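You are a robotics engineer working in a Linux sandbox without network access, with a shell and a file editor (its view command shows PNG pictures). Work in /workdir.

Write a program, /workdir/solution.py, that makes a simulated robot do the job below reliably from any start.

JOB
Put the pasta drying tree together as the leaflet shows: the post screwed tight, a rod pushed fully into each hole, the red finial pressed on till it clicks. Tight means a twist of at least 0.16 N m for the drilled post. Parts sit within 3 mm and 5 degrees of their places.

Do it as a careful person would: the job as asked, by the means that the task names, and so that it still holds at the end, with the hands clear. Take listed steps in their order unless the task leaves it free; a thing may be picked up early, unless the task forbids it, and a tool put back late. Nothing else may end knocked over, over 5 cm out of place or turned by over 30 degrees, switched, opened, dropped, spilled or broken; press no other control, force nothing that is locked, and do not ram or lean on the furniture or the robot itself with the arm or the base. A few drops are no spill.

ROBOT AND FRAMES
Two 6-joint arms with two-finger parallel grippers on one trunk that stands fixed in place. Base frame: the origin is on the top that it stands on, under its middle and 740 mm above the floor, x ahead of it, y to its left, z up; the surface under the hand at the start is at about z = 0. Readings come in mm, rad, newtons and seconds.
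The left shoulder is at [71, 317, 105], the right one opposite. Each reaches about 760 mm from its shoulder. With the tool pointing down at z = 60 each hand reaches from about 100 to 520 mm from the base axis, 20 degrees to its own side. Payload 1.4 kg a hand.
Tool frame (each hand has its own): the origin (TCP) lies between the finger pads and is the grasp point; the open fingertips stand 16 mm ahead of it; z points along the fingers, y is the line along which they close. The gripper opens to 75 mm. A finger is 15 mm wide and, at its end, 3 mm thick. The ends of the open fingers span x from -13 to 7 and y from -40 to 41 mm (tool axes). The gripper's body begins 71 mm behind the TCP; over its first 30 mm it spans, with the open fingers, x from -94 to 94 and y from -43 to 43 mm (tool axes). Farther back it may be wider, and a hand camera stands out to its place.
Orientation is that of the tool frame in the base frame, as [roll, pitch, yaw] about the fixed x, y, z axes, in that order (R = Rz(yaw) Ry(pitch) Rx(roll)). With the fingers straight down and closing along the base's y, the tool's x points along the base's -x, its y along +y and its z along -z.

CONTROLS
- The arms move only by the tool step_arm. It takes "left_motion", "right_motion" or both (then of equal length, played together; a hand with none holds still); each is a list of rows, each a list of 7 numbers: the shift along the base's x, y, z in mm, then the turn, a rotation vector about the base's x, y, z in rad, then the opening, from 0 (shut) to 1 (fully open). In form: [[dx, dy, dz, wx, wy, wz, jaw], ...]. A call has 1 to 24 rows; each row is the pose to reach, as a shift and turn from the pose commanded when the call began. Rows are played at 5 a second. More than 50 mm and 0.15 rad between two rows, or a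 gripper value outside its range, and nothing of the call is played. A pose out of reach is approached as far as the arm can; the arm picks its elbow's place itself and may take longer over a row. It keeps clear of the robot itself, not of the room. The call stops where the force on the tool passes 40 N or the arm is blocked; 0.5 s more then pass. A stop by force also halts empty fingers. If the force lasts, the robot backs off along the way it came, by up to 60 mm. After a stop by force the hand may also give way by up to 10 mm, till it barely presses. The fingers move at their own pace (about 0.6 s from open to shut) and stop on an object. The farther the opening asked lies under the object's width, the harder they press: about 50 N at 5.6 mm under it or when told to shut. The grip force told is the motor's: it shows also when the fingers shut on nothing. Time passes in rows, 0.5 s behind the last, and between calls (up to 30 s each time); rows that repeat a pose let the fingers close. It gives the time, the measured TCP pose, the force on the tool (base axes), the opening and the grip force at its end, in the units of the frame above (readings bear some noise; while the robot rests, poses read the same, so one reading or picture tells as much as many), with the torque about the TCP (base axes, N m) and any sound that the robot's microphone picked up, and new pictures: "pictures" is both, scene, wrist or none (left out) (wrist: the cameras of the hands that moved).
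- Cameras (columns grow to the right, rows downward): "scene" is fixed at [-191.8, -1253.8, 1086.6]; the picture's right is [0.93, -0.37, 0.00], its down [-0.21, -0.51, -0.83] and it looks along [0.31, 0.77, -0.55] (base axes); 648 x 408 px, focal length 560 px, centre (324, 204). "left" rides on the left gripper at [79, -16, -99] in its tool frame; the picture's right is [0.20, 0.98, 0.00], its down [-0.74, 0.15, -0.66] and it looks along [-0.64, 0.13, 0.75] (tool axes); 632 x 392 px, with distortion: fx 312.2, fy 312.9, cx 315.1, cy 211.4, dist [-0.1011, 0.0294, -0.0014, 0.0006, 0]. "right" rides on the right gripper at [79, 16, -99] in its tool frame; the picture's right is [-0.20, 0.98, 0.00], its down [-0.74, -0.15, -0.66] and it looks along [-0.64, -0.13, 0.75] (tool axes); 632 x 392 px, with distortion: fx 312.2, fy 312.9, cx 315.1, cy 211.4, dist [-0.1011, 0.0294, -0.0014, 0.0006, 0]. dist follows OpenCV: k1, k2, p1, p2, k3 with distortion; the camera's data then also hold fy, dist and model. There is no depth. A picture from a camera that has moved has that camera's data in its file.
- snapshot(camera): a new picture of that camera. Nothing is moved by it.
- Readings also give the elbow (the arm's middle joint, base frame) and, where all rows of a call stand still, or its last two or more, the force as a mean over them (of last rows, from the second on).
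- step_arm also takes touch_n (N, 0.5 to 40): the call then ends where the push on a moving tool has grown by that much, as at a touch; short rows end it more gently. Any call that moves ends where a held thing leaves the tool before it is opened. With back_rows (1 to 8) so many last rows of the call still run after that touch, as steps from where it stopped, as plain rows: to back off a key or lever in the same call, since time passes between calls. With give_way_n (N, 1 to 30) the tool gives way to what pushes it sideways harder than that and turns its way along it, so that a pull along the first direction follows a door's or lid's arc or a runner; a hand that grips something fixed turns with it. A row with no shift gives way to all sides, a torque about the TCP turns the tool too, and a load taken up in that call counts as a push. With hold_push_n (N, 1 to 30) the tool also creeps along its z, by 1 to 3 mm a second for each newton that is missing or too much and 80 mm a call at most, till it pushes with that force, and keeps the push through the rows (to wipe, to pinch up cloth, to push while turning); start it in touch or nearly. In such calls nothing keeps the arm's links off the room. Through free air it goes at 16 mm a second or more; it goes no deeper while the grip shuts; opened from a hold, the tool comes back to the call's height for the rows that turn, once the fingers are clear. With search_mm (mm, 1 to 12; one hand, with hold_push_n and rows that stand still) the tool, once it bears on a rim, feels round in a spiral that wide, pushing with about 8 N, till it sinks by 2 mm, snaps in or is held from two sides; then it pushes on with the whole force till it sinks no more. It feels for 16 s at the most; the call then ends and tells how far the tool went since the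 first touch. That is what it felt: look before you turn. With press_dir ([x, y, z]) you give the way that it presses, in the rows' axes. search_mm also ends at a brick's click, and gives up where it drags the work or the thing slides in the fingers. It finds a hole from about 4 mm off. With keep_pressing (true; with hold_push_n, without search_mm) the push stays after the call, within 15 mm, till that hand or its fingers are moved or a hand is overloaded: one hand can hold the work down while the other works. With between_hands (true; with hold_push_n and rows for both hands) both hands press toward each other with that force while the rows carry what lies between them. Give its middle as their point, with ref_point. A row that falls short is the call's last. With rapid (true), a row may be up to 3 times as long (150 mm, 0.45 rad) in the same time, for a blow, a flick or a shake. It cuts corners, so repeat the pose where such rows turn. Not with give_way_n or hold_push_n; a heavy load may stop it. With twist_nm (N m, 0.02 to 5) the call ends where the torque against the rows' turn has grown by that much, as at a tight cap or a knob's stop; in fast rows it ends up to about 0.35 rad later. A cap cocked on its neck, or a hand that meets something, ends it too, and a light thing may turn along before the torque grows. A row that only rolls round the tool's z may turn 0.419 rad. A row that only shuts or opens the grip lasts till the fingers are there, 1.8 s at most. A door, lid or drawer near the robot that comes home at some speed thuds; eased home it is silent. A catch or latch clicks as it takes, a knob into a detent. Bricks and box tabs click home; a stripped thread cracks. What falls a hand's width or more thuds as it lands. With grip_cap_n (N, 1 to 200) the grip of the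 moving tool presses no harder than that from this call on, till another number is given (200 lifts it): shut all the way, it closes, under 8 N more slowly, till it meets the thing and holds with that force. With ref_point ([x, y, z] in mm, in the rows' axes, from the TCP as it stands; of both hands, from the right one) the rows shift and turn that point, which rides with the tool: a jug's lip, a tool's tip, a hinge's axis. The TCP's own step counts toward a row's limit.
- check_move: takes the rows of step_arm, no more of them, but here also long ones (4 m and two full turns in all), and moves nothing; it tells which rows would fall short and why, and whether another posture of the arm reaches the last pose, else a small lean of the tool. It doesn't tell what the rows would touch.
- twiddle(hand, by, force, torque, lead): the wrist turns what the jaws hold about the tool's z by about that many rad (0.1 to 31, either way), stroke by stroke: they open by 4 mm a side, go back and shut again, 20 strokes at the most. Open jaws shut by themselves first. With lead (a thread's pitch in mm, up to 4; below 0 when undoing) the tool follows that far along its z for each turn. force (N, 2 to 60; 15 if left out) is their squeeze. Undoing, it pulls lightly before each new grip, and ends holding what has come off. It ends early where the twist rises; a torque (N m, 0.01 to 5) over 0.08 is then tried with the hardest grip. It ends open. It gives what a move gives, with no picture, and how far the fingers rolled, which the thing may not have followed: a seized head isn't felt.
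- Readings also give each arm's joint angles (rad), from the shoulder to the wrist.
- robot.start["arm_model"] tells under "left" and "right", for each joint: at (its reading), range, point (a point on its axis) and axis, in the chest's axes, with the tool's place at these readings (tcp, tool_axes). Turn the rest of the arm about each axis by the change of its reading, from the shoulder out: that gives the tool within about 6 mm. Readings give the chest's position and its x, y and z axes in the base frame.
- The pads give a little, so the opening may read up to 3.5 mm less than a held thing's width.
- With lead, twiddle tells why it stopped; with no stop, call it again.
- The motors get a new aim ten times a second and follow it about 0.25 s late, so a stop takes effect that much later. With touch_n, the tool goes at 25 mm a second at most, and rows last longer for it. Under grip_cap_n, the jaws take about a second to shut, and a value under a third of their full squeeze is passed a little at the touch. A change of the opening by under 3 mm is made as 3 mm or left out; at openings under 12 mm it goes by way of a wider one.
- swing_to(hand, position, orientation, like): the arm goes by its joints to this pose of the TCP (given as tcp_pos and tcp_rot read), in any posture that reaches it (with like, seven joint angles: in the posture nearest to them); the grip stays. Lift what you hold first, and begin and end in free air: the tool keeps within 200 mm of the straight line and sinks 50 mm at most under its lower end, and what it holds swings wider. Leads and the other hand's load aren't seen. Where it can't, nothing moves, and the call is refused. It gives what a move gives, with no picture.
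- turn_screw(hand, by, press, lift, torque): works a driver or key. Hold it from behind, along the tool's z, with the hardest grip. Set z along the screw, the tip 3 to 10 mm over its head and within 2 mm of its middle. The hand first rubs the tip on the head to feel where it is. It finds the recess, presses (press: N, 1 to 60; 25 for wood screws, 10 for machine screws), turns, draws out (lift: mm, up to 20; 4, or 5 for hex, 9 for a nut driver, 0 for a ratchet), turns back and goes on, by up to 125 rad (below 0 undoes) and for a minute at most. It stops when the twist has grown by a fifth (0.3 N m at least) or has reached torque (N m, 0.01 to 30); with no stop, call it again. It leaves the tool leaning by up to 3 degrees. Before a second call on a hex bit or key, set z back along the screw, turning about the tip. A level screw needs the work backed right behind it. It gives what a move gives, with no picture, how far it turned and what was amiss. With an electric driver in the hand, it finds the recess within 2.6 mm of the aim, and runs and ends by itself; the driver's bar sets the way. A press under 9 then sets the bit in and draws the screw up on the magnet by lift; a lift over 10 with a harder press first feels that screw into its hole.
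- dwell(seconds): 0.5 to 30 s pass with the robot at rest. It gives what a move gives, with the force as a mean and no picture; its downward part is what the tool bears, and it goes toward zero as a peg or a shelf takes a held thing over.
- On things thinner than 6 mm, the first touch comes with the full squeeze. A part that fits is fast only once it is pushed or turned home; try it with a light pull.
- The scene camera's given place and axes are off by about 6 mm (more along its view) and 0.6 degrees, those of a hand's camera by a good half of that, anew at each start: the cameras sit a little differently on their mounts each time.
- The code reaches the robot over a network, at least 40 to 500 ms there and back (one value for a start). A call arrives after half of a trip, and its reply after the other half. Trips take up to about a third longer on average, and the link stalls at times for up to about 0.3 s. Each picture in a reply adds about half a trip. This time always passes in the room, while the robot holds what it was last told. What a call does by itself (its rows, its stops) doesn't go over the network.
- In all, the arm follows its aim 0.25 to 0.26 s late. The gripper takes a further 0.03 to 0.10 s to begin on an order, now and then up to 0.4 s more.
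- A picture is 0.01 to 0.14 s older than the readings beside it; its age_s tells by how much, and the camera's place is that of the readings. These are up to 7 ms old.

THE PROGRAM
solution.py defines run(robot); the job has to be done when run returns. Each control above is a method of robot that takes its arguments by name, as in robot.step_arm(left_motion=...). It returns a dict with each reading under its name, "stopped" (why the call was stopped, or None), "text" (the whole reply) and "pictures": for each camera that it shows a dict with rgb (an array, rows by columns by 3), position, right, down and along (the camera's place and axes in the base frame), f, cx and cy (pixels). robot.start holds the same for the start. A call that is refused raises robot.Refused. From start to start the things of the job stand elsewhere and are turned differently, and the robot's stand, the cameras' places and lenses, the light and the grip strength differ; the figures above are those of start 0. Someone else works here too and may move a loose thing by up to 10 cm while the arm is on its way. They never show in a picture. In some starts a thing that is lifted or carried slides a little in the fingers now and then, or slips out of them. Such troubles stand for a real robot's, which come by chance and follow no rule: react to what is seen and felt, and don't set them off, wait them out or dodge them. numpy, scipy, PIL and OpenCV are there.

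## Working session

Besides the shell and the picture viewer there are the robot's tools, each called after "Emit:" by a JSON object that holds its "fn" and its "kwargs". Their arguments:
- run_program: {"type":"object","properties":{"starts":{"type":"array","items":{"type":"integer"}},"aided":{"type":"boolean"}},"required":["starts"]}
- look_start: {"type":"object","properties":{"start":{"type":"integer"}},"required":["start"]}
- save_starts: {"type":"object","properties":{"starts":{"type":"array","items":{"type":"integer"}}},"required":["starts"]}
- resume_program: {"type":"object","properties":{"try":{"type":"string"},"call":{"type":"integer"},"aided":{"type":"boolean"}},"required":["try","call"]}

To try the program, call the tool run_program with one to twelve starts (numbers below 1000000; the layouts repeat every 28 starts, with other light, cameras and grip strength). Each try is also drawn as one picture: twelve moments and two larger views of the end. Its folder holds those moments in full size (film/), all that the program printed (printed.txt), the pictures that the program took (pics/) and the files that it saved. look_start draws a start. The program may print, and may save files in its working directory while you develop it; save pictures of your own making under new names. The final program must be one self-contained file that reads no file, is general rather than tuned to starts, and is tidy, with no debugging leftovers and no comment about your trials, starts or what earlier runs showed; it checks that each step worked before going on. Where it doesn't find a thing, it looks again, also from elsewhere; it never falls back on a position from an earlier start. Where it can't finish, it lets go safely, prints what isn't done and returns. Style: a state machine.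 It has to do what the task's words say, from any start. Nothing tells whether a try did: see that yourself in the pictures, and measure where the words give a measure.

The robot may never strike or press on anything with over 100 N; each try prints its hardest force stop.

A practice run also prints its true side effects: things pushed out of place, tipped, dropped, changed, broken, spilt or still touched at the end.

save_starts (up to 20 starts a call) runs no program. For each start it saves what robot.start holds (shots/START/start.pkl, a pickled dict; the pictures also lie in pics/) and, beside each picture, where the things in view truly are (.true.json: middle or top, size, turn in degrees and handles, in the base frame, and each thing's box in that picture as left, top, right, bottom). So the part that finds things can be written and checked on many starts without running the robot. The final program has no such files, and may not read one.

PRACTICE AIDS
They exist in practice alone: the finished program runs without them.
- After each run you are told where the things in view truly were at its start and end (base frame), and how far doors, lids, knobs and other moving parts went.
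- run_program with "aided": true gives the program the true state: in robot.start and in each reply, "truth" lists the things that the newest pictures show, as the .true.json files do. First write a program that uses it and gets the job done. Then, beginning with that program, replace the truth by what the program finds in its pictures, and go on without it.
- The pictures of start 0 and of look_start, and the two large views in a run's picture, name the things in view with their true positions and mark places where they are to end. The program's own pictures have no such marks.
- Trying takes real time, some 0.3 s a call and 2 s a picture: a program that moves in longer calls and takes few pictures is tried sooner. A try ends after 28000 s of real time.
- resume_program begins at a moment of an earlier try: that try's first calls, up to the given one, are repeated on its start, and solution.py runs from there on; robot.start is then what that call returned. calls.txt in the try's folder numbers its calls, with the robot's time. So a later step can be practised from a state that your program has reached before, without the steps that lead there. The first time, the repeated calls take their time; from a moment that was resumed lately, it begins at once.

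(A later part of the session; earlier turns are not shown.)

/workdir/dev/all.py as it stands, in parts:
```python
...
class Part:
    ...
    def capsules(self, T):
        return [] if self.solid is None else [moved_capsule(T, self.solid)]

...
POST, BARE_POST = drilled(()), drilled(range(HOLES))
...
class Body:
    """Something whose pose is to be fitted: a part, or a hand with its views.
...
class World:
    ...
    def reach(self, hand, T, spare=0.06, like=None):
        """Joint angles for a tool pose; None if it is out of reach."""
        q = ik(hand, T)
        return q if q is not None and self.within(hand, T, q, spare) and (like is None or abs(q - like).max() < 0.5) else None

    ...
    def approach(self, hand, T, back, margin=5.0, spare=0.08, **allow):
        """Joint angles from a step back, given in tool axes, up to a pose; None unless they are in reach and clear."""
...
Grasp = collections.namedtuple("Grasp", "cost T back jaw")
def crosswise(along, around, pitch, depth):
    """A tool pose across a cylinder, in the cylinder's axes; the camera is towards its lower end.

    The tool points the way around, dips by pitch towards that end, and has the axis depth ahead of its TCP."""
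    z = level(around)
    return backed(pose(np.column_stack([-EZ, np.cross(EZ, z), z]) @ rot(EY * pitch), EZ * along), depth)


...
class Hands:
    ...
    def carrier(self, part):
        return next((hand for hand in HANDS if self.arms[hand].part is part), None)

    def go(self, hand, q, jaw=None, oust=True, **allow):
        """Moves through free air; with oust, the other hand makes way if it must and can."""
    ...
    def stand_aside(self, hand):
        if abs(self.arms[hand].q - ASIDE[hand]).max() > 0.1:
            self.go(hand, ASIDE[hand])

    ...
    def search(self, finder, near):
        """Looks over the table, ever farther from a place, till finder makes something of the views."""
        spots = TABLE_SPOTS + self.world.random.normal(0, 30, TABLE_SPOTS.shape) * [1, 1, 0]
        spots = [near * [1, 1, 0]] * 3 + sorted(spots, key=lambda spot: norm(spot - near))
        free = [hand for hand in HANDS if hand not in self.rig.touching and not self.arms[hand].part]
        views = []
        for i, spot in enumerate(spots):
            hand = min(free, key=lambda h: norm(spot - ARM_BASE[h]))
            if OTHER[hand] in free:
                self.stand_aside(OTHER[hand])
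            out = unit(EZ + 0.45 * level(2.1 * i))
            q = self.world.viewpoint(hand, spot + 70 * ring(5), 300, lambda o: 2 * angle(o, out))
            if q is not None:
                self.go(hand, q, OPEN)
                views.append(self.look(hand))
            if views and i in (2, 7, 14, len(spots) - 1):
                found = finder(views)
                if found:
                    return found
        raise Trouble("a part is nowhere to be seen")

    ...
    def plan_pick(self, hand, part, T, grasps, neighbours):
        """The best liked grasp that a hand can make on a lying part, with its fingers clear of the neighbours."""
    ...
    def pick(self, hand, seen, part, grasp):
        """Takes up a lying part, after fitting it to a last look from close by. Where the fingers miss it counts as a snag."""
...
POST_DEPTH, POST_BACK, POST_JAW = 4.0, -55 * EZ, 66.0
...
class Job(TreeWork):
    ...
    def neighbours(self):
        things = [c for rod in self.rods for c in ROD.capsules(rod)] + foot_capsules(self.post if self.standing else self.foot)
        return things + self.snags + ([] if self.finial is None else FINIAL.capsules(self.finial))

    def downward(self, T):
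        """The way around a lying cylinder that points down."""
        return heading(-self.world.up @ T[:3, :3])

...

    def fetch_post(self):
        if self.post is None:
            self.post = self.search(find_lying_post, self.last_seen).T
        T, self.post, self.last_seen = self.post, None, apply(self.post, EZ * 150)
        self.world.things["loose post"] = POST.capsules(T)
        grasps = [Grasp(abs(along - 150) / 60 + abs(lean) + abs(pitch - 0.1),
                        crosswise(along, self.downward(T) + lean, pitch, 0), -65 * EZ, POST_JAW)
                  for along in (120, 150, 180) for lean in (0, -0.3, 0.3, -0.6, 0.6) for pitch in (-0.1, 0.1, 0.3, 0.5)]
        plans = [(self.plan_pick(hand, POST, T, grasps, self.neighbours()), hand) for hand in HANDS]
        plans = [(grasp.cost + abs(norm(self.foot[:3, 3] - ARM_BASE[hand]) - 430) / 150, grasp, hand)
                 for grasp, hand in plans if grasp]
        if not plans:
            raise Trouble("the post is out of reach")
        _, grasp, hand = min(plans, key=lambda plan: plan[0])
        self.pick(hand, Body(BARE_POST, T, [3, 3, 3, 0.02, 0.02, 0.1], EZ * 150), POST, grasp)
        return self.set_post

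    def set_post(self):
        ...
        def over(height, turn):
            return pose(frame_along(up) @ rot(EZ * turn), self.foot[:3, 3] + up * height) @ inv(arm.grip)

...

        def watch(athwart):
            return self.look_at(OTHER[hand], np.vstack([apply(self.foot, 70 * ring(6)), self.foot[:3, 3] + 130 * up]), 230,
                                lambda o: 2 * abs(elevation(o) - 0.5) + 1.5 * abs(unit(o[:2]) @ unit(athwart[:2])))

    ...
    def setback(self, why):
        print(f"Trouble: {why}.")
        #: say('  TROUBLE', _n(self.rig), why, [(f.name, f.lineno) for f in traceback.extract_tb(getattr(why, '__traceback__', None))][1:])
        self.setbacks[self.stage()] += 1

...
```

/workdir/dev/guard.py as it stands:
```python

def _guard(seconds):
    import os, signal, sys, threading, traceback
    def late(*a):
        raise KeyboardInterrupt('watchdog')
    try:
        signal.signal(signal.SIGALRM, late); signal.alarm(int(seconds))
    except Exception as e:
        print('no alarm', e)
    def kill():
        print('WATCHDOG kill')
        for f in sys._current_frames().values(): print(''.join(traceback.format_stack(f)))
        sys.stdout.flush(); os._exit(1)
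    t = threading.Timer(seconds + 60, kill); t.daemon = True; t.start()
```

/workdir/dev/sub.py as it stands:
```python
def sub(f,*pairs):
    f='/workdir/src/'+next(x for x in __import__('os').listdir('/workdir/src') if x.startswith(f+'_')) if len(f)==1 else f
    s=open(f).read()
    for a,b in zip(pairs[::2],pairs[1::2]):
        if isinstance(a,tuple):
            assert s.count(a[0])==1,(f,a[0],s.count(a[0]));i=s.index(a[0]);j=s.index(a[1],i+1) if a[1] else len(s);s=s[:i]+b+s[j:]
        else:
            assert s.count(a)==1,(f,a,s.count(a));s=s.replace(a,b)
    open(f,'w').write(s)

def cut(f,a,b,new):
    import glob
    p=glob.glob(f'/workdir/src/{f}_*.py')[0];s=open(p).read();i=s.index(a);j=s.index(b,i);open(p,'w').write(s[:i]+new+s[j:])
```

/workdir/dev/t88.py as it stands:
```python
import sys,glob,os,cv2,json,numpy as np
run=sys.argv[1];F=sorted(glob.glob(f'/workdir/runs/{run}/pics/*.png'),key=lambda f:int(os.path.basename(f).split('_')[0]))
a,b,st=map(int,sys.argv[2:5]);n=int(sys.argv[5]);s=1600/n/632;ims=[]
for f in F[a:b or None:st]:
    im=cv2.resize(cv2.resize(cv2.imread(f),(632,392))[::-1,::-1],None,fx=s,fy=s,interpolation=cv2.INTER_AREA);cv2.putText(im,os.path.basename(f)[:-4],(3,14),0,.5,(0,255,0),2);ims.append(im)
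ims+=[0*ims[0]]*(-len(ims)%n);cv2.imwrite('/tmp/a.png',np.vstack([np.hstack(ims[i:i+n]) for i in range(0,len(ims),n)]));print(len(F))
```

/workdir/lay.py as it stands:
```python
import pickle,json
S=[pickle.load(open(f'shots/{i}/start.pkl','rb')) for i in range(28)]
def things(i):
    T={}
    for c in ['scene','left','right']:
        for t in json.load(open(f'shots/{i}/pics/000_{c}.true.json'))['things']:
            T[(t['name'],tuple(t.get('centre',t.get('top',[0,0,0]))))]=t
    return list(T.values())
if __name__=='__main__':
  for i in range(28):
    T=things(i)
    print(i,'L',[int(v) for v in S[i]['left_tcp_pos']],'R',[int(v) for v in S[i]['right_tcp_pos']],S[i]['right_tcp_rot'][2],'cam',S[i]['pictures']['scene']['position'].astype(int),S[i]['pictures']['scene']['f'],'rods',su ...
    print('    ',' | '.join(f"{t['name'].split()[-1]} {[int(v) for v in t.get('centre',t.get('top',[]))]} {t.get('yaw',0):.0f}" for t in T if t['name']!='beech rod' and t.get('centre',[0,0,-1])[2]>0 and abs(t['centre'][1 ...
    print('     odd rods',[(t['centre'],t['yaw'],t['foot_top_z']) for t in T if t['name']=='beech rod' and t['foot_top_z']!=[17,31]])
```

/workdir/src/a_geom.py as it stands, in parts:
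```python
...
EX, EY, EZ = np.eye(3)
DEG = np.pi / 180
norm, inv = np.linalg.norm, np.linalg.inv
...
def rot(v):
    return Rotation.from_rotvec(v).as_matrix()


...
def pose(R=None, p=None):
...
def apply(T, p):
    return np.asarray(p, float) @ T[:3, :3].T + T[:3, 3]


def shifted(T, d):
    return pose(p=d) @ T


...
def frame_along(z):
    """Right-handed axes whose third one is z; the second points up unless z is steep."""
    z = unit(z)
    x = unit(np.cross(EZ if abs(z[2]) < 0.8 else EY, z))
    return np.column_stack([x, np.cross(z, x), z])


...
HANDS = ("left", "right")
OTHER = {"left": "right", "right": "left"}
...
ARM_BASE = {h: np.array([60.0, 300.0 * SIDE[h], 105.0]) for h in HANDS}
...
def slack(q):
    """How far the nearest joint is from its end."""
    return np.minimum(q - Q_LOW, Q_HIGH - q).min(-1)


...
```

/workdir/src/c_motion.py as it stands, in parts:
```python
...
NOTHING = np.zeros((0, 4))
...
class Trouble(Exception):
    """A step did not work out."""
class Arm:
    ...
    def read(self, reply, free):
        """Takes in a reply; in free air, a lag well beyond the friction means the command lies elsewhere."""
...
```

View /tmp/a.png

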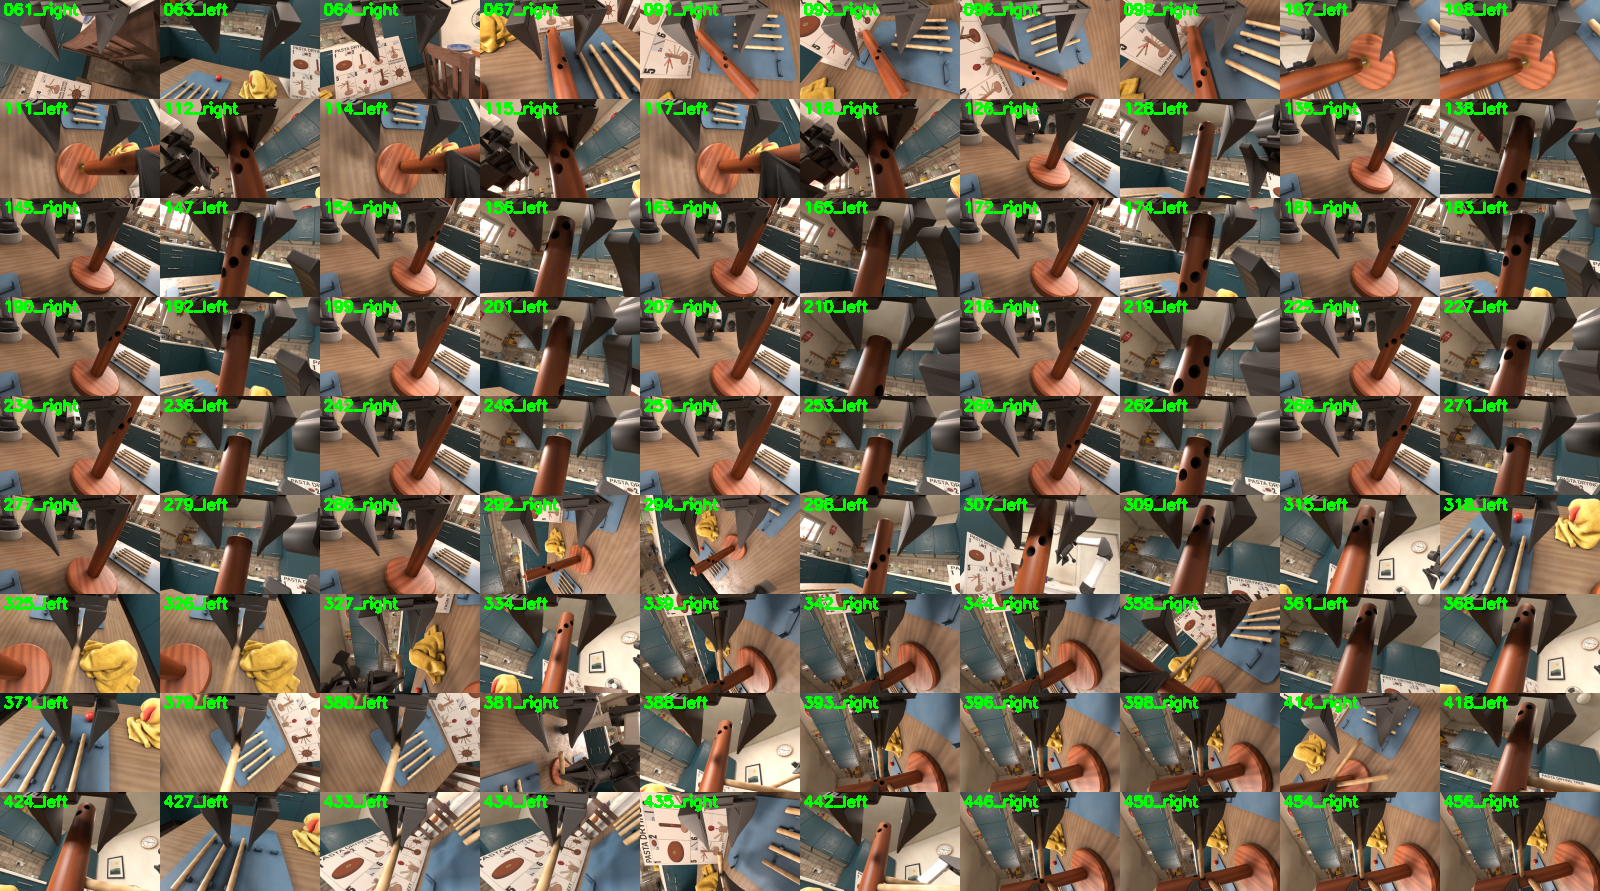

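```bash
cd /workdir && python3 dev/t88.py 047_start130 -100 0 1 10; awk '{printf "%s:%s%s ", $1, $2, ($4=="snapshot"?"s":"")}' runs/047_start130/calls.txt | tail -c 1500
```

```text
229
 743:1601.1 744:1601.2s 745:1601.3s 746:1601.5s 747:1604.2 748:1605.7 749:1607.1 750:1608.7 751:1614.0 752:1617.5 753:1620.7 754:1625.5 755:1625.6s 756:1625.8s 757:1625.9s 758:1629.8 759:1631.4 760:1632.8 761:1634.3 762:1638.8 763:1638.9s 764:1641.5 765:1642.8 766:1644.7 767:1644.7s 768:1647.3 769:1649.5 770:1651.7 771:1651.7s 772:1654.4 773:1654.5s 774:1657.9 775:1661.1 776:1664.3 777:1667.5 778:1670.7 779:1673.9 780:1677.1 781:1680.3 782:1683.5 783:1686.9 784:1688.3 785:1690.2 786:1691.6 787:1696.0 788:1700.0 789:1700.1s 790:1704.6 791:1708.2 792:1709.8 793:1709.9s 794:1711.9 795:1713.3 796:1715.5 797:1717.1 798:1718.5 799:1718.5s 800:1721.5 801:1725.3 802:1729.5 803:1729.5s 804:1734.9 805:1735.0s 806:1758.0 807:1761.3 808:1761.4s 809:1764.7 810:1764.8s 811:1768.8 812:1768.8s 813:1771.7 814:1771.8s 815:1778.5 816:1781.7 817:1781.8s 818:1784.0 819:1785.4 820:1787.1 821:1793.8 822:1797.8 823:1801.8 824:1801.9s 825:1802.0s 826:1802.2s 827:1804.4 828:1806.0 829:1807.4 830:1809.1 831:1816.2 832:1820.3 833:1823.7 834:1823.8s 835:1823.9s 836:1824.1s 837:1826.3 838:1827.7 839:1829.1 840:1830.9 841:1835.3 842:1839.3 843:1839.4s 844:1840.9 845:1841.0s 846:1843.4 847:1845.6 848:1847.8 849:1847.9s 850:1850.5 851:1850.5s 852:1852.3 853:1853.7 854:1855.2 855:1859.6 856:1863.3 857:1866.7 858:1866.7s 859:1866.9s 860:1867.3s 861:1870.0 862:1872.2 863:1874.3 864:1876.8 865:1878.1 866:1879.5 867:1880.9 868:1883.5 869:1884.8 870:1884.9s 871:1885.0s 872:1885.4s 873:1889.1 874:1892.6 875:1896.0 
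```

View /tmp/a.png

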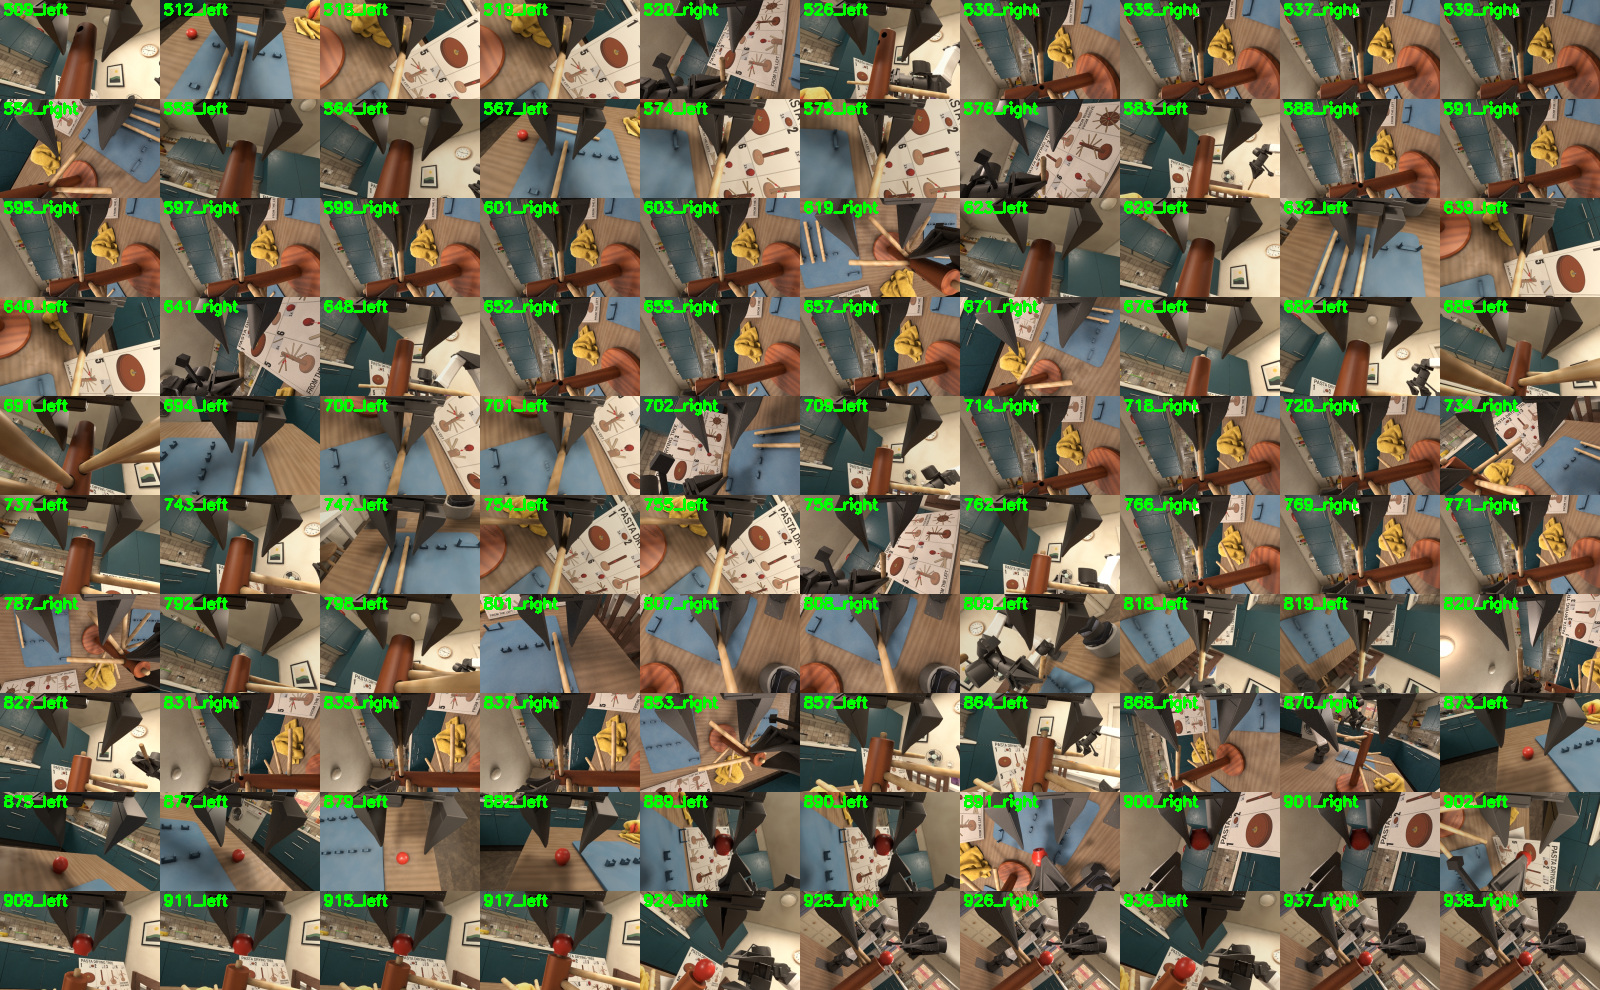

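```bash
cd /workdir && python3 dev/t88.py 047_start130 79 129 1 10
```

```text
229
```

View /tmp/a.png

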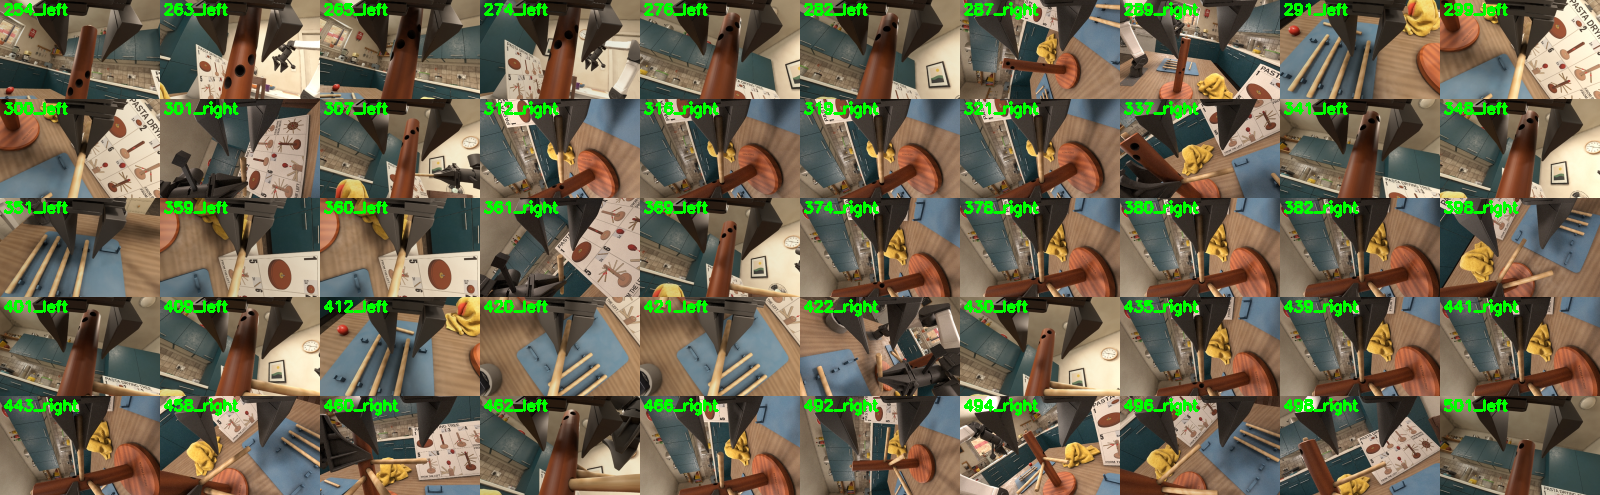

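```bash
cd /workdir && python3 - <<'E'
exec(open('dev/sub.py').read())
cut('i','    def fetch_post(self):','        def watch(athwart):','''    def plan_stand(self, hand, grip):
        """How easily a hand stands the post on the foot with this grip and gets away, and its tool pose for that."""
        world, plans = self.world, []
        for turn in np.arange(0, 360, 10) * DEG:
            T = pose(frame_along(world.up) @ rot(EZ * turn), self.foot[:3, 3]) @ inv(grip)
            paths = [world.approach(hand, T, back, 10, 0.1, held=NOTHING, other=NOTHING, things={}, floor=25)
                     for back in (45 * world.up @ T[:3, :3], POST_BACK)]
            plans.append((sum(-9 if path is None else slack(path).min() - 0.3 * abs(path[0, 4]) for path in paths), T))
        return max(plans, key=lambda plan: plan[0])

    def fetch_post(self):
        if self.post is None:
            self.post = self.search(find_lying_post, self.last_seen).T
        T, self.post, self.last_seen = self.post, None, apply(self.post, EZ * 150)
        self.world.things["loose post"] = POST.capsules(T)
        plans = []
        for hand in HANDS:
            grasps = []
            for along, pitch in itertools.product((120, 150, 180), (-0.1, 0.1, 0.3, 0.5)):
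                cost = abs(along - 150) / 60 + abs(pitch - 0.1) + abs(norm(self.foot[:3, 3] - ARM_BASE[hand]) - 430) / 150
                cost += max(0, -self.plan_stand(hand, inv(crosswise(along, 0, pitch, 0)))[0])
                grasps += [Grasp(cost + abs(lean), crosswise(along, self.downward(T) + lean, pitch, 0), -65 * EZ, POST_JAW)
                           for lean in (0, -0.3, 0.3, -0.6, 0.6)]
            grasp = self.plan_pick(hand, POST, T, grasps, self.neighbours())
            plans += [(grasp, hand)] if grasp else []
        if not plans:
            raise Trouble("the post is out of reach")
        grasp, hand = min(plans, key=lambda plan: plan[0].cost)
        #: say('  post by', hand, grasp.T[:3, 3], [(h, g.cost) for g, h in plans], self.plan_stand(hand, inv(grasp.T))[0])
        self.pick(hand, Body(BARE_POST, T, [3, 3, 3, 0.02, 0.02, 0.1], EZ * 150), POST, grasp)
        return self.set_post

    def set_post(self):
        """Stands the post on the foot's stud."""
        hand, world, up = self.carrier(POST), self.world, self.world.up
        arm = self.arms[hand]

''')
sub('i','''        self.stand_aside(OTHER[hand])
        self.go(hand, world.reach(hand, over(40, max(np.arange(0, 360, 10) * DEG, key=ease))), floor=35)
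''','''        ease, T = self.plan_stand(hand, arm.grip)
        if ease < -15:
            return self.grip_afresh
        self.stand_aside(OTHER[hand])
        self.go(hand, world.reach(hand, shifted(T, 40 * up)), floor=35)
''',
'''        print(f"Trouble: {why}.")''','''        print(f"Trouble at {self.rig.reply['time']:.0f} s with {self.filled} rods in: {why}.")''')
E
sed -n 1,27p dev/dry.py | cut -c1-250; sed -n 33,70p dev/dry.py | cut -c1-250
```

```text
__name__='x';exec(open('/workdir/dev/mock.py').read())
import lay,traceback
class Dry(Mock):
    def __init__(s,start):s.start=s.last=start;s.i=s.n=0;s.cmd={};s.t=0;s.part=None
    def step_arm(s,**a):
        r=Mock.step_arm(s,**a);s.t+=0.9+0.2*max(len(v) for v in a.values());r['stopped']=None;r['text']='click'
        for h in HANDS:
            if r[h+'_grip_width']==0:r[h+'_grip_width']=W.get(h,0)
        return r
W={};MOST_SLANT=-1;rod_swing=lambda *a:np.eye(4);gapes=lambda *a:False
def fit_together(bodies,reaches):
    for b in bodies:b.share,b.count=1,100
_co=Hands.close_on
def co(s,h,part,*a):W[h]=part.width;_co(s,h,part,*a)
Hands.close_on=co
def look(s,h,margin=3):
    s.robot.t+=.5;v=copy.copy(V0);v.place(s.arms[h].pose@s.arms[h].model.mount);return v
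Rig.look=look;Rig.jiggle=Rig.lean=Rig.press=lambda *a:None
_aim=Arm.aim_for;Arm.aim_for=lambda s,q,way,push=None:q-s.model.error(q,way,s.load(q))+STICTION*way
def enter(s,h,measure,sunk):
    told=mouth,out,end=measure();s.rig.creep(h,shifted(mouth,4*out),out,end);s.slide(h,shifted(mouth,-(sunk[0]+2)*out));s.rig.touching.add(h);a=s.arms[h];a.grasp=Grasp(0,None,25*out@a.pose[:3,:3],a.width+25);return told
Hands.enter=enter
def push_rod(s):
    a=s.arms[s.pusher];s.slide(s.pusher,shifted(a.pose,-s.entry[1]*(28 if s.proud is None else s.proud)));again=s.proud is None and s.filled==i%9;s.proud=6*again;s.needed=17;a.grasp=lengthwise(0,LONG_TAIL);a.carry();A.append(int(s.allowed))
    s.let_go(s.pusher);s.withdraw(s.pusher);s.let_go(s.holder);return s.check_rod
Job.push_rod=push_rod
Job.see_rod=lambda s,v:(s.post,s.post@seated_rod(s.filled),s.proud);Job.see_finial=lambda s,h:(s.post@CROWN,0)
def setback(s,why):
    print('   !',st.__name__,s.filled,why,[(f.name,f.lineno) for f in traceback.extract_tb(getattr(why,'__traceback__',None))][1:]) if str(why) not in('the rod stands out','injected') else 0;s.setbacks[s.stage()]+=1 if 'injected' in str(why) else 3
Job.setback=setback
TR=os.environ.get('TR');N=collections.Counter()
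if TR:
    def enter2(s,h,*a):
        k=s.arms[h].part.name,s.filled;N[k]+=1
        if N[k]<5 and k[1] in(0,7,9):raise Trouble('injected')
        return enter(s,h,*a)
    Hands.enter=enter2;_ld=Hands.lay_down
    def ld(s,h,av):
        p=s.arms[h].part.name;_ld(s,h,av);print('laid',p,h,s.arms[h].pose[:3,3].round(),'foot',s.foot[:3,3].round(),'vac',capsule_gaps(s.arms[h].pose[None,:3,3]*[1,1,0]+[0,0,20],s.vacated).round())
    Hands.lay_down=ld;_rf=Job.refind_foot
    def rf(s,V,near):
        if s.carrier(FINIAL) or s.carrier(ROD):print('  views',[(int(norm(v.eye-near-EZ*140)),int(100*v.sees(v.project(near+np.outer(range(0,280,20),EZ))).mean())) for v in V])
        _rf(s,V,near)
    Job.refind_foot=rf
for i in map(int,sys.argv[1:]):
    T=lay.things(i%28);g=lambda n:[t for t in T if n in t['name'] and 'board' not in t['name']];V0=View(lay.S[i%28]['pictures']['left'],np.eye(4))
    J=Job(Dry(lay.S[i%28]));J.rig.play({h:J.rig.rows(h,[HOME]) for h in HANDS});t0=time.time();A=[]
    J.foot=pose(p=np.r_[g('foot')[0]['centre'][:2],24]);p=g('post')[0];z=level((p['yaw']+90)*DEG);J.post=pose(frame_along(z)@rot(EZ*i),p['centre']-143.5*z)
    J.rods=[pose(frame_along(level(t['yaw']*DEG)),t['centre']) for t in g('rod')]
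    f=(g('finial') or [dict(centre=[480,300,26],yaw=0,tilt=0)])[0];FIN=pose(rot(EZ*(f['yaw']*DEG+i//28))@rot(EY*DEG*[f.get('tilt',0),101,180][i//28]),f['centre']);J.finial=FIN;print(FIN) if os.environ.get('V') else 0
    P0=J.post;st=J.fetch_post;C=collections.Counter()
    try:
        for n in range(200):
            C[st.__name__]+=1;st=J.step(st)
            if i>=28 and st==J.fetch_rod:J.filled=9;J.place_tree(J.post@pose(rot(-EZ*8*HOLE_STEP)));J.rods=[];st=J.retighten
            if st is None:break
    except Exception:traceback.print_exc()
    print(i,'done' if C['finish'] else 'FAIL',A,'pass',C['pass_finial']-1,'back',C['grip_afresh'],'find',C['find_tree'],'sim',int(J.rig.robot.t),'cpu',int(time.time()-t0),flush=True)
```

```bash
cd /workdir && ls && cat dry && wc -l src/*.py solution.py
```

```text
bak
build.py
dev
dry
lay.py
mont.py
o
oo
pics
runs
shots
solution.py
src
start0
v
#!/bin/bash
cd /workdir; export OMP_NUM_THREADS=1; echo "$@" | tr ' ' '\n' | timeout 570 xargs -P2 -n1 python3 dev/dry.py 2>&1 | uniq -c | sed 's/^ *//' | cut -c1-220
   218 src/a_geom.py
   281 src/b_model.py
   238 src/c_motion.py
    35 src/d_survey.py
   653 src/e_vision.py
   168 src/f_world.py
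   297 src/g_hands.py
   245 src/h_tree.py
   686 src/i_job.py
  2792 solution.py
  5613 total
```

```bash
cd /workdir && diff -r bak/src_0020 src
```

```text
diff -r bak/src_0020/i_job.py src/i_job.py
83a84,93
>     def plan_stand(self, hand, grip):
>         """How easily a hand stands the post on the foot with this grip and gets away, and its tool pose for that."""
>         world, plans = self.world, []
>         for turn in np.arange(0, 360, 10) * DEG:
>             T = pose(frame_along(world.up) @ rot(EZ * turn), self.foot[:3, 3]) @ inv(grip)
>             paths = [world.approach(hand, T, back, 10, 0.1, held=NOTHING, other=NOTHING, things={}, floor=25)
>                      for back in (45 * world.up @ T[:3, :3], POST_BACK)]
>             plans.append((sum(-9 if path is None else slack(path).min() - 0.3 * abs(path[0, 4]) for path in paths), T))
>         return max(plans, key=lambda plan: plan[0])
> 
89,94c99,108
<         grasps = [Grasp(abs(along - 150) / 60 + abs(lean) + abs(pitch - 0.1),
<                         crosswise(along, self.downward(T) + lean, pitch, 0), -65 * EZ, POST_JAW)
<                   for along in (120, 150, 180) for lean in (0, -0.3, 0.3, -0.6, 0.6) for pitch in (-0.1, 0.1, 0.3, 0.5)]
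<         plans = [(self.plan_pick(hand, POST, T, grasps, self.neighbours()), hand) for hand in HANDS]
<         plans = [(grasp.cost + abs(norm(self.foot[:3, 3] - ARM_BASE[hand]) - 430) / 150, grasp, hand)
<                  for grasp, hand in plans if grasp]
---
>         plans = []
>         for hand in HANDS:
>             grasps = []
>             for along, pitch in itertools.product((120, 150, 180), (-0.1, 0.1, 0.3, 0.5)):
>                 cost = abs(along - 150) / 60 + abs(pitch - 0.1) + abs(norm(self.foot[:3, 3] - ARM_BASE[hand]) - 430) / 150
>                 cost += max(0, -self.plan_stand(hand, inv(crosswise(along, 0, pitch, 0)))[0])
>                 grasps += [Grasp(cost + abs(lean), crosswise(along, self.downward(T) + lean, pitch, 0), -65 * EZ, POST_JAW)
>                            for lean in (0, -0.3, 0.3, -0.6, 0.6)]
>             grasp = self.plan_pick(hand, POST, T, grasps, self.neighbours())
>             plans += [(grasp, hand)] if grasp else []
97c111,112
<         _, grasp, hand = min(plans, key=lambda plan: plan[0])
---
>         grasp, hand = min(plans, key=lambda plan: plan[0].cost)
>         #: say('  post by', hand, grasp.T[:3, 3], [(h, g.cost) for g, h in plans], self.plan_stand(hand, inv(grasp.T))[0])
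106,114d120
<         def over(height, turn):
<             return pose(frame_along(up) @ rot(EZ * turn), self.foot[:3, 3] + up * height) @ inv(arm.grip)
< 
<         def ease(turn):
<             T = over(0, turn)
<             paths = [world.approach(hand, T, back, 10, 0.1, held=NOTHING, other=NOTHING, floor=25)
<                      for back in (45 * up @ T[:3, :3], POST_BACK)]
<             return sum(-9 if path is None else slack(path).min() - 0.3 * abs(path[0, 4]) for path in paths)
< 
139a146,148
>         ease, T = self.plan_stand(hand, arm.grip)
>         if ease < -15:
>             return self.grip_afresh
141c150
<         self.go(hand, world.reach(hand, over(40, max(np.arange(0, 360, 10) * DEG, key=ease))), floor=35)
---
>         self.go(hand, world.reach(hand, shifted(T, 40 * up)), floor=35)
598c607
<         print(f"Trouble: {why}.")
---
>         print(f"Trouble at {self.rig.reply['time']:.0f} s with {self.filled} rods in: {why}.")
```

```bash
cd /workdir && time ./dry 15 5
```

```text
1 The tree is put together.
1 5 done [28, 28, 27, 26, 26, 26, 26, 26, 26, 28] pass 2 back 0 find 3 sim 1243 cpu 61
1 The tree is put together.
1 15 done [29, 30, 30, 27, 27, 27, 27, 27, 26, 28] pass 2 back 0 find 2 sim 1254 cpu 64
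real	1m5.494s
user	1m53.761s
sys	0m2.883s
```

```bash
cd /workdir && sed -n 1,260p src/i_job.py
```

```text
# -------------------------------------------------------------------- the job

SITE_NEAR, SITE_FAR = np.array([325.0, 100.0]), np.array([370.0, 170.0])
SPARE_SITES = list(itertools.product((315.0, 340.0, 365.0), (105.0, 135.0, 165.0)))
CLIP_PLACE, CLIP_STEP, RACK_HEIGHT = 60.0, 45.0, 24.0
THREAD_TURN, FREE_DEPTH, SLACK_FORCE, PATIENCE, MOST_STEPS = 1100 * DEG, 4.0, 1.0, 9, 400


def foot_capsules(T):
    return [moved_capsule(T, capsule([x, -y, -12], [x, y, -12], 12))
            for x, y in (FOOT_RADIUS - 10) * ring(20)[:10, :2]]


def clip_capsules(rod):
    """The rows of clips that a rod on its rack rests in; they may run on to either side of it."""
    aside = unit(np.cross(rod[:3, 2], EZ))
    middles = [apply(rod, EZ * end) + aside * slot * CLIP_STEP - 6 * EZ for end in (-CLIP_PLACE, CLIP_PLACE) for slot in range(-4, 5)]
    return [capsule(middle - 7 * aside, middle + 7 * aside, 6) for middle in middles]


class Job(TreeWork):
    """The state machine: each state is a method that returns the next state."""

    def __init__(self, robot):
        super().__init__(robot)
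        self.foot = self.site = self.finial = self.around = self.entry = self.needed = None
        self.rods, self.decoys, self.last_seen = [], [], np.array([330.0, 0, 0])
        self.standing = self.retightened = self.heard = self.clicked = False
        self.screwed = self.allowed = 0.0
        self.setbacks, self.reaches = collections.Counter(), collections.Counter()

    def neighbours(self):
        things = [c for rod in self.rods for c in ROD.capsules(rod)] + foot_capsules(self.post if self.standing else self.foot)
        return things + self.snags + ([] if self.finial is None else FINIAL.capsules(self.finial))

    def downward(self, T):
        """The way around a lying cylinder that points down."""
        return heading(-self.world.up @ T[:3, :3])

    def best_rods(self, views):
        rods = sorted(find_rods(views), key=lambda rod: -rod.share)
        return [rod.T for rod in rods[:HOLES - self.filled]]

    def refind_foot(self, views, near):
        self.foot = (find_foot(views, near) or self.search(lambda more: find_foot(more, near), near)).T

    def survey(self):
        shots = survey(self.rig)
        sightings, spots = calibrate({hand: arm.model for hand, arm in self.arms.items()}, shots)
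        if sightings.min() < 100:
            raise Trouble("the cameras show too little to measure the arms by")
        self.rig.take(self.rig.reply)
        views, world = [shot[3] for shot in shots], self.world
        world.up = upright(views)
        self.foot = (find_foot(views) or self.search(find_foot, self.last_seen)).T
        world.base = self.foot[:3, 3] - FOOT_HEIGHT * world.up
        world.clutter = clutter_spheres(spots, world.height(spots), shots)
        post, ball = find_lying_post(views), find_ball(views)
        self.post, self.finial, self.rods = post and post.T, ball and ball.T, self.best_rods(views)
        racked = [rod for rod in self.rods if world.height(np.array(rod_ends(rod))).min() > RACK_HEIGHT - 5]
        self.snags = [c for rod in racked for c in clip_capsules(rod)]
        #: say('  racked', len(self.snags) // 18, np.array([world.height(np.array(rod_ends(rod))) for rod in self.rods]).round().tolist())
        #: say('  found', post is not None, ball is not None, len(self.rods), sightings)
        return self.fetch_post

    def next_task(self):
        """The state that follows from how far the job has come."""
        if not self.standing:
            return self.set_post if self.carrier(POST) else self.fetch_post
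        if not self.tight:
            return self.screw_post
        if self.filled < HOLES:
            return self.turn_tree if self.proud is None else self.check_rod
        if not self.retightened:
            return self.retighten
        if not self.crowned:
            return self.pass_finial if self.carrier(FINIAL) else self.fetch_finial
        return self.finish if self.clicked else self.press_finial

    # The post

    def plan_stand(self, hand, grip):
        """How easily a hand stands the post on the foot with this grip and gets away, and its tool pose for that."""
        world, plans = self.world, []
        for turn in np.arange(0, 360, 10) * DEG:
            T = pose(frame_along(world.up) @ rot(EZ * turn), self.foot[:3, 3]) @ inv(grip)
            paths = [world.approach(hand, T, back, 10, 0.1, held=NOTHING, other=NOTHING, things={}, floor=25)
                     for back in (45 * world.up @ T[:3, :3], POST_BACK)]
            plans.append((sum(-9 if path is None else slack(path).min() - 0.3 * abs(path[0, 4]) for path in paths), T))
        return max(plans, key=lambda plan: plan[0])

    def fetch_post(self):
        if self.post is None:
            self.post = self.search(find_lying_post, self.last_seen).T
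        T, self.post, self.last_seen = self.post, None, apply(self.post, EZ * 150)
        self.world.things["loose post"] = POST.capsules(T)
        plans = []
        for hand in HANDS:
            grasps = []
            for along, pitch in itertools.product((120, 150, 180), (-0.1, 0.1, 0.3, 0.5)):
                cost = abs(along - 150) / 60 + abs(pitch - 0.1) + abs(norm(self.foot[:3, 3] - ARM_BASE[hand]) - 430) / 150
                cost += max(0, -self.plan_stand(hand, inv(crosswise(along, 0, pitch, 0)))[0])
                grasps += [Grasp(cost + abs(lean), crosswise(along, self.downward(T) + lean, pitch, 0), -65 * EZ, POST_JAW)
                           for lean in (0, -0.3, 0.3, -0.6, 0.6)]
            grasp = self.plan_pick(hand, POST, T, grasps, self.neighbours())
            plans += [(grasp, hand)] if grasp else []
        if not plans:
            raise Trouble("the post is out of reach")
        grasp, hand = min(plans, key=lambda plan: plan[0].cost)
        #: say('  post by', hand, grasp.T[:3, 3], [(h, g.cost) for g, h in plans], self.plan_stand(hand, inv(grasp.T))[0])
        self.pick(hand, Body(BARE_POST, T, [3, 3, 3, 0.02, 0.02, 0.1], EZ * 150), POST, grasp)
        return self.set_post

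    def set_post(self):
        """Stands the post on the foot's stud."""
        hand, world, up = self.carrier(POST), self.world, self.world.up
        arm = self.arms[hand]

        def watch(athwart):
            return self.look_at(OTHER[hand], np.vstack([apply(self.foot, 70 * ring(6)), self.foot[:3, 3] + 130 * up]), 230,
                                lambda o: 2 * abs(elevation(o) - 0.5) + 1.5 * abs(unit(o[:2]) @ unit(athwart[:2])))

        def measure():
            post, foot = self.in_hand(hand), Body(FOOT, self.foot, [5, 5, 2.5, 0.005, 0.005, 0])
            views, high = [self.look(OTHER[hand])], (post.T - foot.T)[:3, 3] @ up > STUD_LENGTH + 12
            if high:
                views.append(watch(views[0].eye - foot.T[:3, 3]))
            else:
                post.spread[2] = foot.spread[2] = 0.2
            fit_widely([foot, post, trusted(self.look(hand))] + [loose(view) for view in views], (12, 8, 4, 2, 1.5), ROUND_ABOUT)
            if not foot.plain(0.5):
                self.refind_foot(views, self.foot[:3, 3])
                raise Trouble("the foot isn't where it was")
            if not post.plain():
                raise Trouble("the post isn't seen in the hand")
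            grip = inv(arm.pose) @ post.T
            if high:
                arm.carry(POST, grip)
                self.foot = pose(self.foot[:3, :3], foot.T[:3, 3])
            #: V > 1 and say('   post', high, post.T[:3, 3], foot.T[:3, 3], *[t[1] for t in last_true(self, 'post', 'foot')])
            self.post = pose(self.stood_up(post.T)[:3, :3], foot.T[:3, 3])
            return shifted(self.post, up * STUD_LENGTH) @ inv(grip), up, grip[:3, 3]

        ease, T = self.plan_stand(hand, arm.grip)
        if ease < -15:
            return self.grip_afresh
        self.stand_aside(OTHER[hand])
        self.go(hand, world.reach(hand, shifted(T, 40 * up)), floor=35)
        watch(arm.pose[:3, 1])
        self.enter(hand, measure, (4.5, 4.5, 4.5))
        self.standing, self.screwed = True, 0.0
        self.place_tree(self.post)
        self.leave(hand, Grasp(0, None, POST_BACK, POST_JAW))
        self.holder = nearer_hand(self.post[:3, 3])
        self.pusher, mirror = OTHER[self.holder], [1, SIDE[self.holder]]
        self.site = np.clip(self.post[:2, 3] * mirror, SITE_NEAR, SITE_FAR) * mirror
        return self.screw_post

    def to_site(self, most):
        """A step of at most this length towards the place where both arms can work on the tree."""
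        away = np.r_[self.site - self.post[:2, 3], 0]
        return unit(away) * min(norm(away), most)

    def screw_post(self):
        """Turns the post till it drags the pressed-down foot round, which takes well over the twist asked for.

        If glare hides the foot's grain, it turns far longer than the thread is."""
        hand, (turn, (height, yaw, pitch)) = self.best_stroke(np.pi, self.to_site(12))
        self.stand_aside(hand)
        self.withdraw(OTHER[hand])
        for share in (0.65, 0.5, 0.35, 0.2):
            poses = [on_post(self.post, height, yaw - turn * (0.5 + t), pitch) for t in np.linspace(-share, share, 8)]
            watch = self.watching_place(OTHER[hand], poses, apply(self.post, FOOT_RADIUS * ring(8)), 250,
                                        lambda o: 2 * abs(elevation(o) - 0.7), ["post"])
            if watch is not None:
                break
        self.go(OTHER[hand], watch, OPEN)
        view = self.look(OTHER[hand])
        grain, press = None, 3.0
        for _ in range(30):
            post, foot = self.see_tree(view)
            before, grain = grain, foot_grain(view, foot.T, POST.capsules(post.T))
            if before is not None:
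                dragged, match = grain_turn(before, grain)
                self.screwed += turn - dragged
                #: (V > 1 or dragged > 0.2) and say('  screwed', self.screwed / DEG, dragged / DEG, 'gap', (post.T - foot.T)[:3, 3] @ self.world.up, *[t[1:3] for t in last_true(self, 'post', 'foot')])
                unseen = match < 0.5 and self.screwed > 2 * THREAD_TURN
                if unseen or dragged > 25 * DEG and (self.screwed > THREAD_TURN or press > 10):
                    self.tight = True
                    return self.find_tree
                press = press + 4 if dragged > 25 * DEG else 0.0 if self.screwed > 1.6 * THREAD_TURN else press
            turn, place = self.plan_stroke(hand, np.pi, self.to_site(12), True) or (0, None)
            if not turn:
                raise Trouble("no room to turn the post")
            self.stroke(hand, (turn, place), press, self.to_site(12))
            view = self.look(OTHER[hand])
        raise Trouble("the post doesn't get tight")

    def find_tree(self):
        """Looks at the tree afresh, to learn where it stands and how it is turned. Till then the arms keep well off it."""
        for hand in HANDS:
            self.stand_aside(hand)
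        self.world.things["rods"] = [wide_berth(self.post)]
        near = heading(ARM_BASE[self.pusher] - self.post[:3, 3]) + self.world.random.normal(0, 0.15)
        views = [self.look_at(self.pusher, apply(self.post, [EZ * 0, EZ * POST_LENGTH]), 330,
                              lambda o: 2 * angle(o, level(near + side) + 0.5 * EZ), ["post", "rods"]) for side in (-0.5, 0.5)]
        self.refind_foot(views, self.post[:3, 3])
        self.post, self.last_seen = pose(self.post[:3, :3], self.foot[:3, 3]), self.foot[:3, 3]
        if not self.tight and vote(views, apply(self.post, np.outer(range(60, 260, 10), EZ)), stained).mean() < 0.25:
            self.standing, self.post, self.world.things = False, None, {}
        else:
            self.see_tree(*views, swing=np.pi * self.tight)
        return self.next_task()

    # The rods

    def best_heading(self, site):
        """The force that the arms can bring to the next hole with the tree at a site, and the tree's heading for it."""
        grip = inv(lengthwise(0).T)
        phases = SIDE[self.pusher] * np.arange(60, 140, 4) * DEG - self.filled * HOLE_STEP
        forces = [self.plan_push(pose(rot(EZ * phase), np.r_[site, self.post[2, 3]]), grip)[0] for phase in phases]
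        forces = ndimage.gaussian_filter1d(forces, 2.5, mode="constant")
        return forces.max(), phases[forces.argmax()]

    def turn_tree(self):
        """Slides and turns the tree till the next hole faces a way in which the arms are strong."""
        force, goal = self.best_heading(self.site)
        if force < 12:
            self.site = max(np.array(SPARE_SITES) * [1, SIDE[self.holder]], key=lambda site: self.best_heading(site)[0])
            force, goal = self.best_heading(self.site)
        for strokes in range(8):
            left = (heading(self.post[:3, 0]) - goal + 0.5) % (2 * np.pi) - 0.5
            away = self.to_site(40)
            #: V > 1 and say('  left', left / DEG, away, force, *[t[1:3] for t in last_true(self, 'post', 'foot')])
            if abs(left) < 0.08 and norm(away) < 14:
                break
            self.shift_tree(left, away)
        for hand in HANDS:
            self.withdraw(hand)
        return self.find_tree if strokes > 2 else self.pass_rod if self.carrier(ROD) else self.fetch_rod

    def fetch_rod(self):
        if not self.rods:
            self.rods = self.search(self.best_rods, self.last_seen)
        plans, rods = [], self.rods
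        for (i, T), hand in itertools.product(enumerate(rods), HANDS):
            grasps = [Grasp(abs(along) / 30 + 1.5 * abs(lean) + abs(pitch),
                            end @ crosswise(along, self.downward(T @ end) + lean, pitch, 7.5), -60 * EZ, ROD_JAW)
                      for end in (np.eye(4), FLIP) for along in (0, -20, 20, -38, 38, -58, 58)
                      for lean in (0, -0.2, 0.2, -0.4, 0.4) for pitch in (0, -0.25, 0.25, -0.5, 0.5)]
            self.rods = rods[:i] + rods[i + 1:]
            grasp = self.plan_pick(hand, ROD, T, grasps, self.neighbours())
            if grasp:
                cost = grasp.cost + 0.5 * (hand == self.pusher) + norm((T - self.post)[:3, 3]) / 1000
                plans.append((cost, T, self.rods, hand, grasp))
        if not plans:
            self.rods = []
            self.setback("no rod is within reach")
```

```bash
cd /workdir && python3 build.py final && python3 dev/names.py solution.py -u; cp solution.py bak/final_0145.py; rm -rf bak/src_0145; cp -r src bak/src_0145; python3 -c "import ast;ast.parse(open('solution.py').read())"; grep -n "#:" solution.py | head; awk 'length>130' solution.py | wc -l
```

```text
unused globals ['run']
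unused attrs []
unused methods []
unknown self attrs []
13
```

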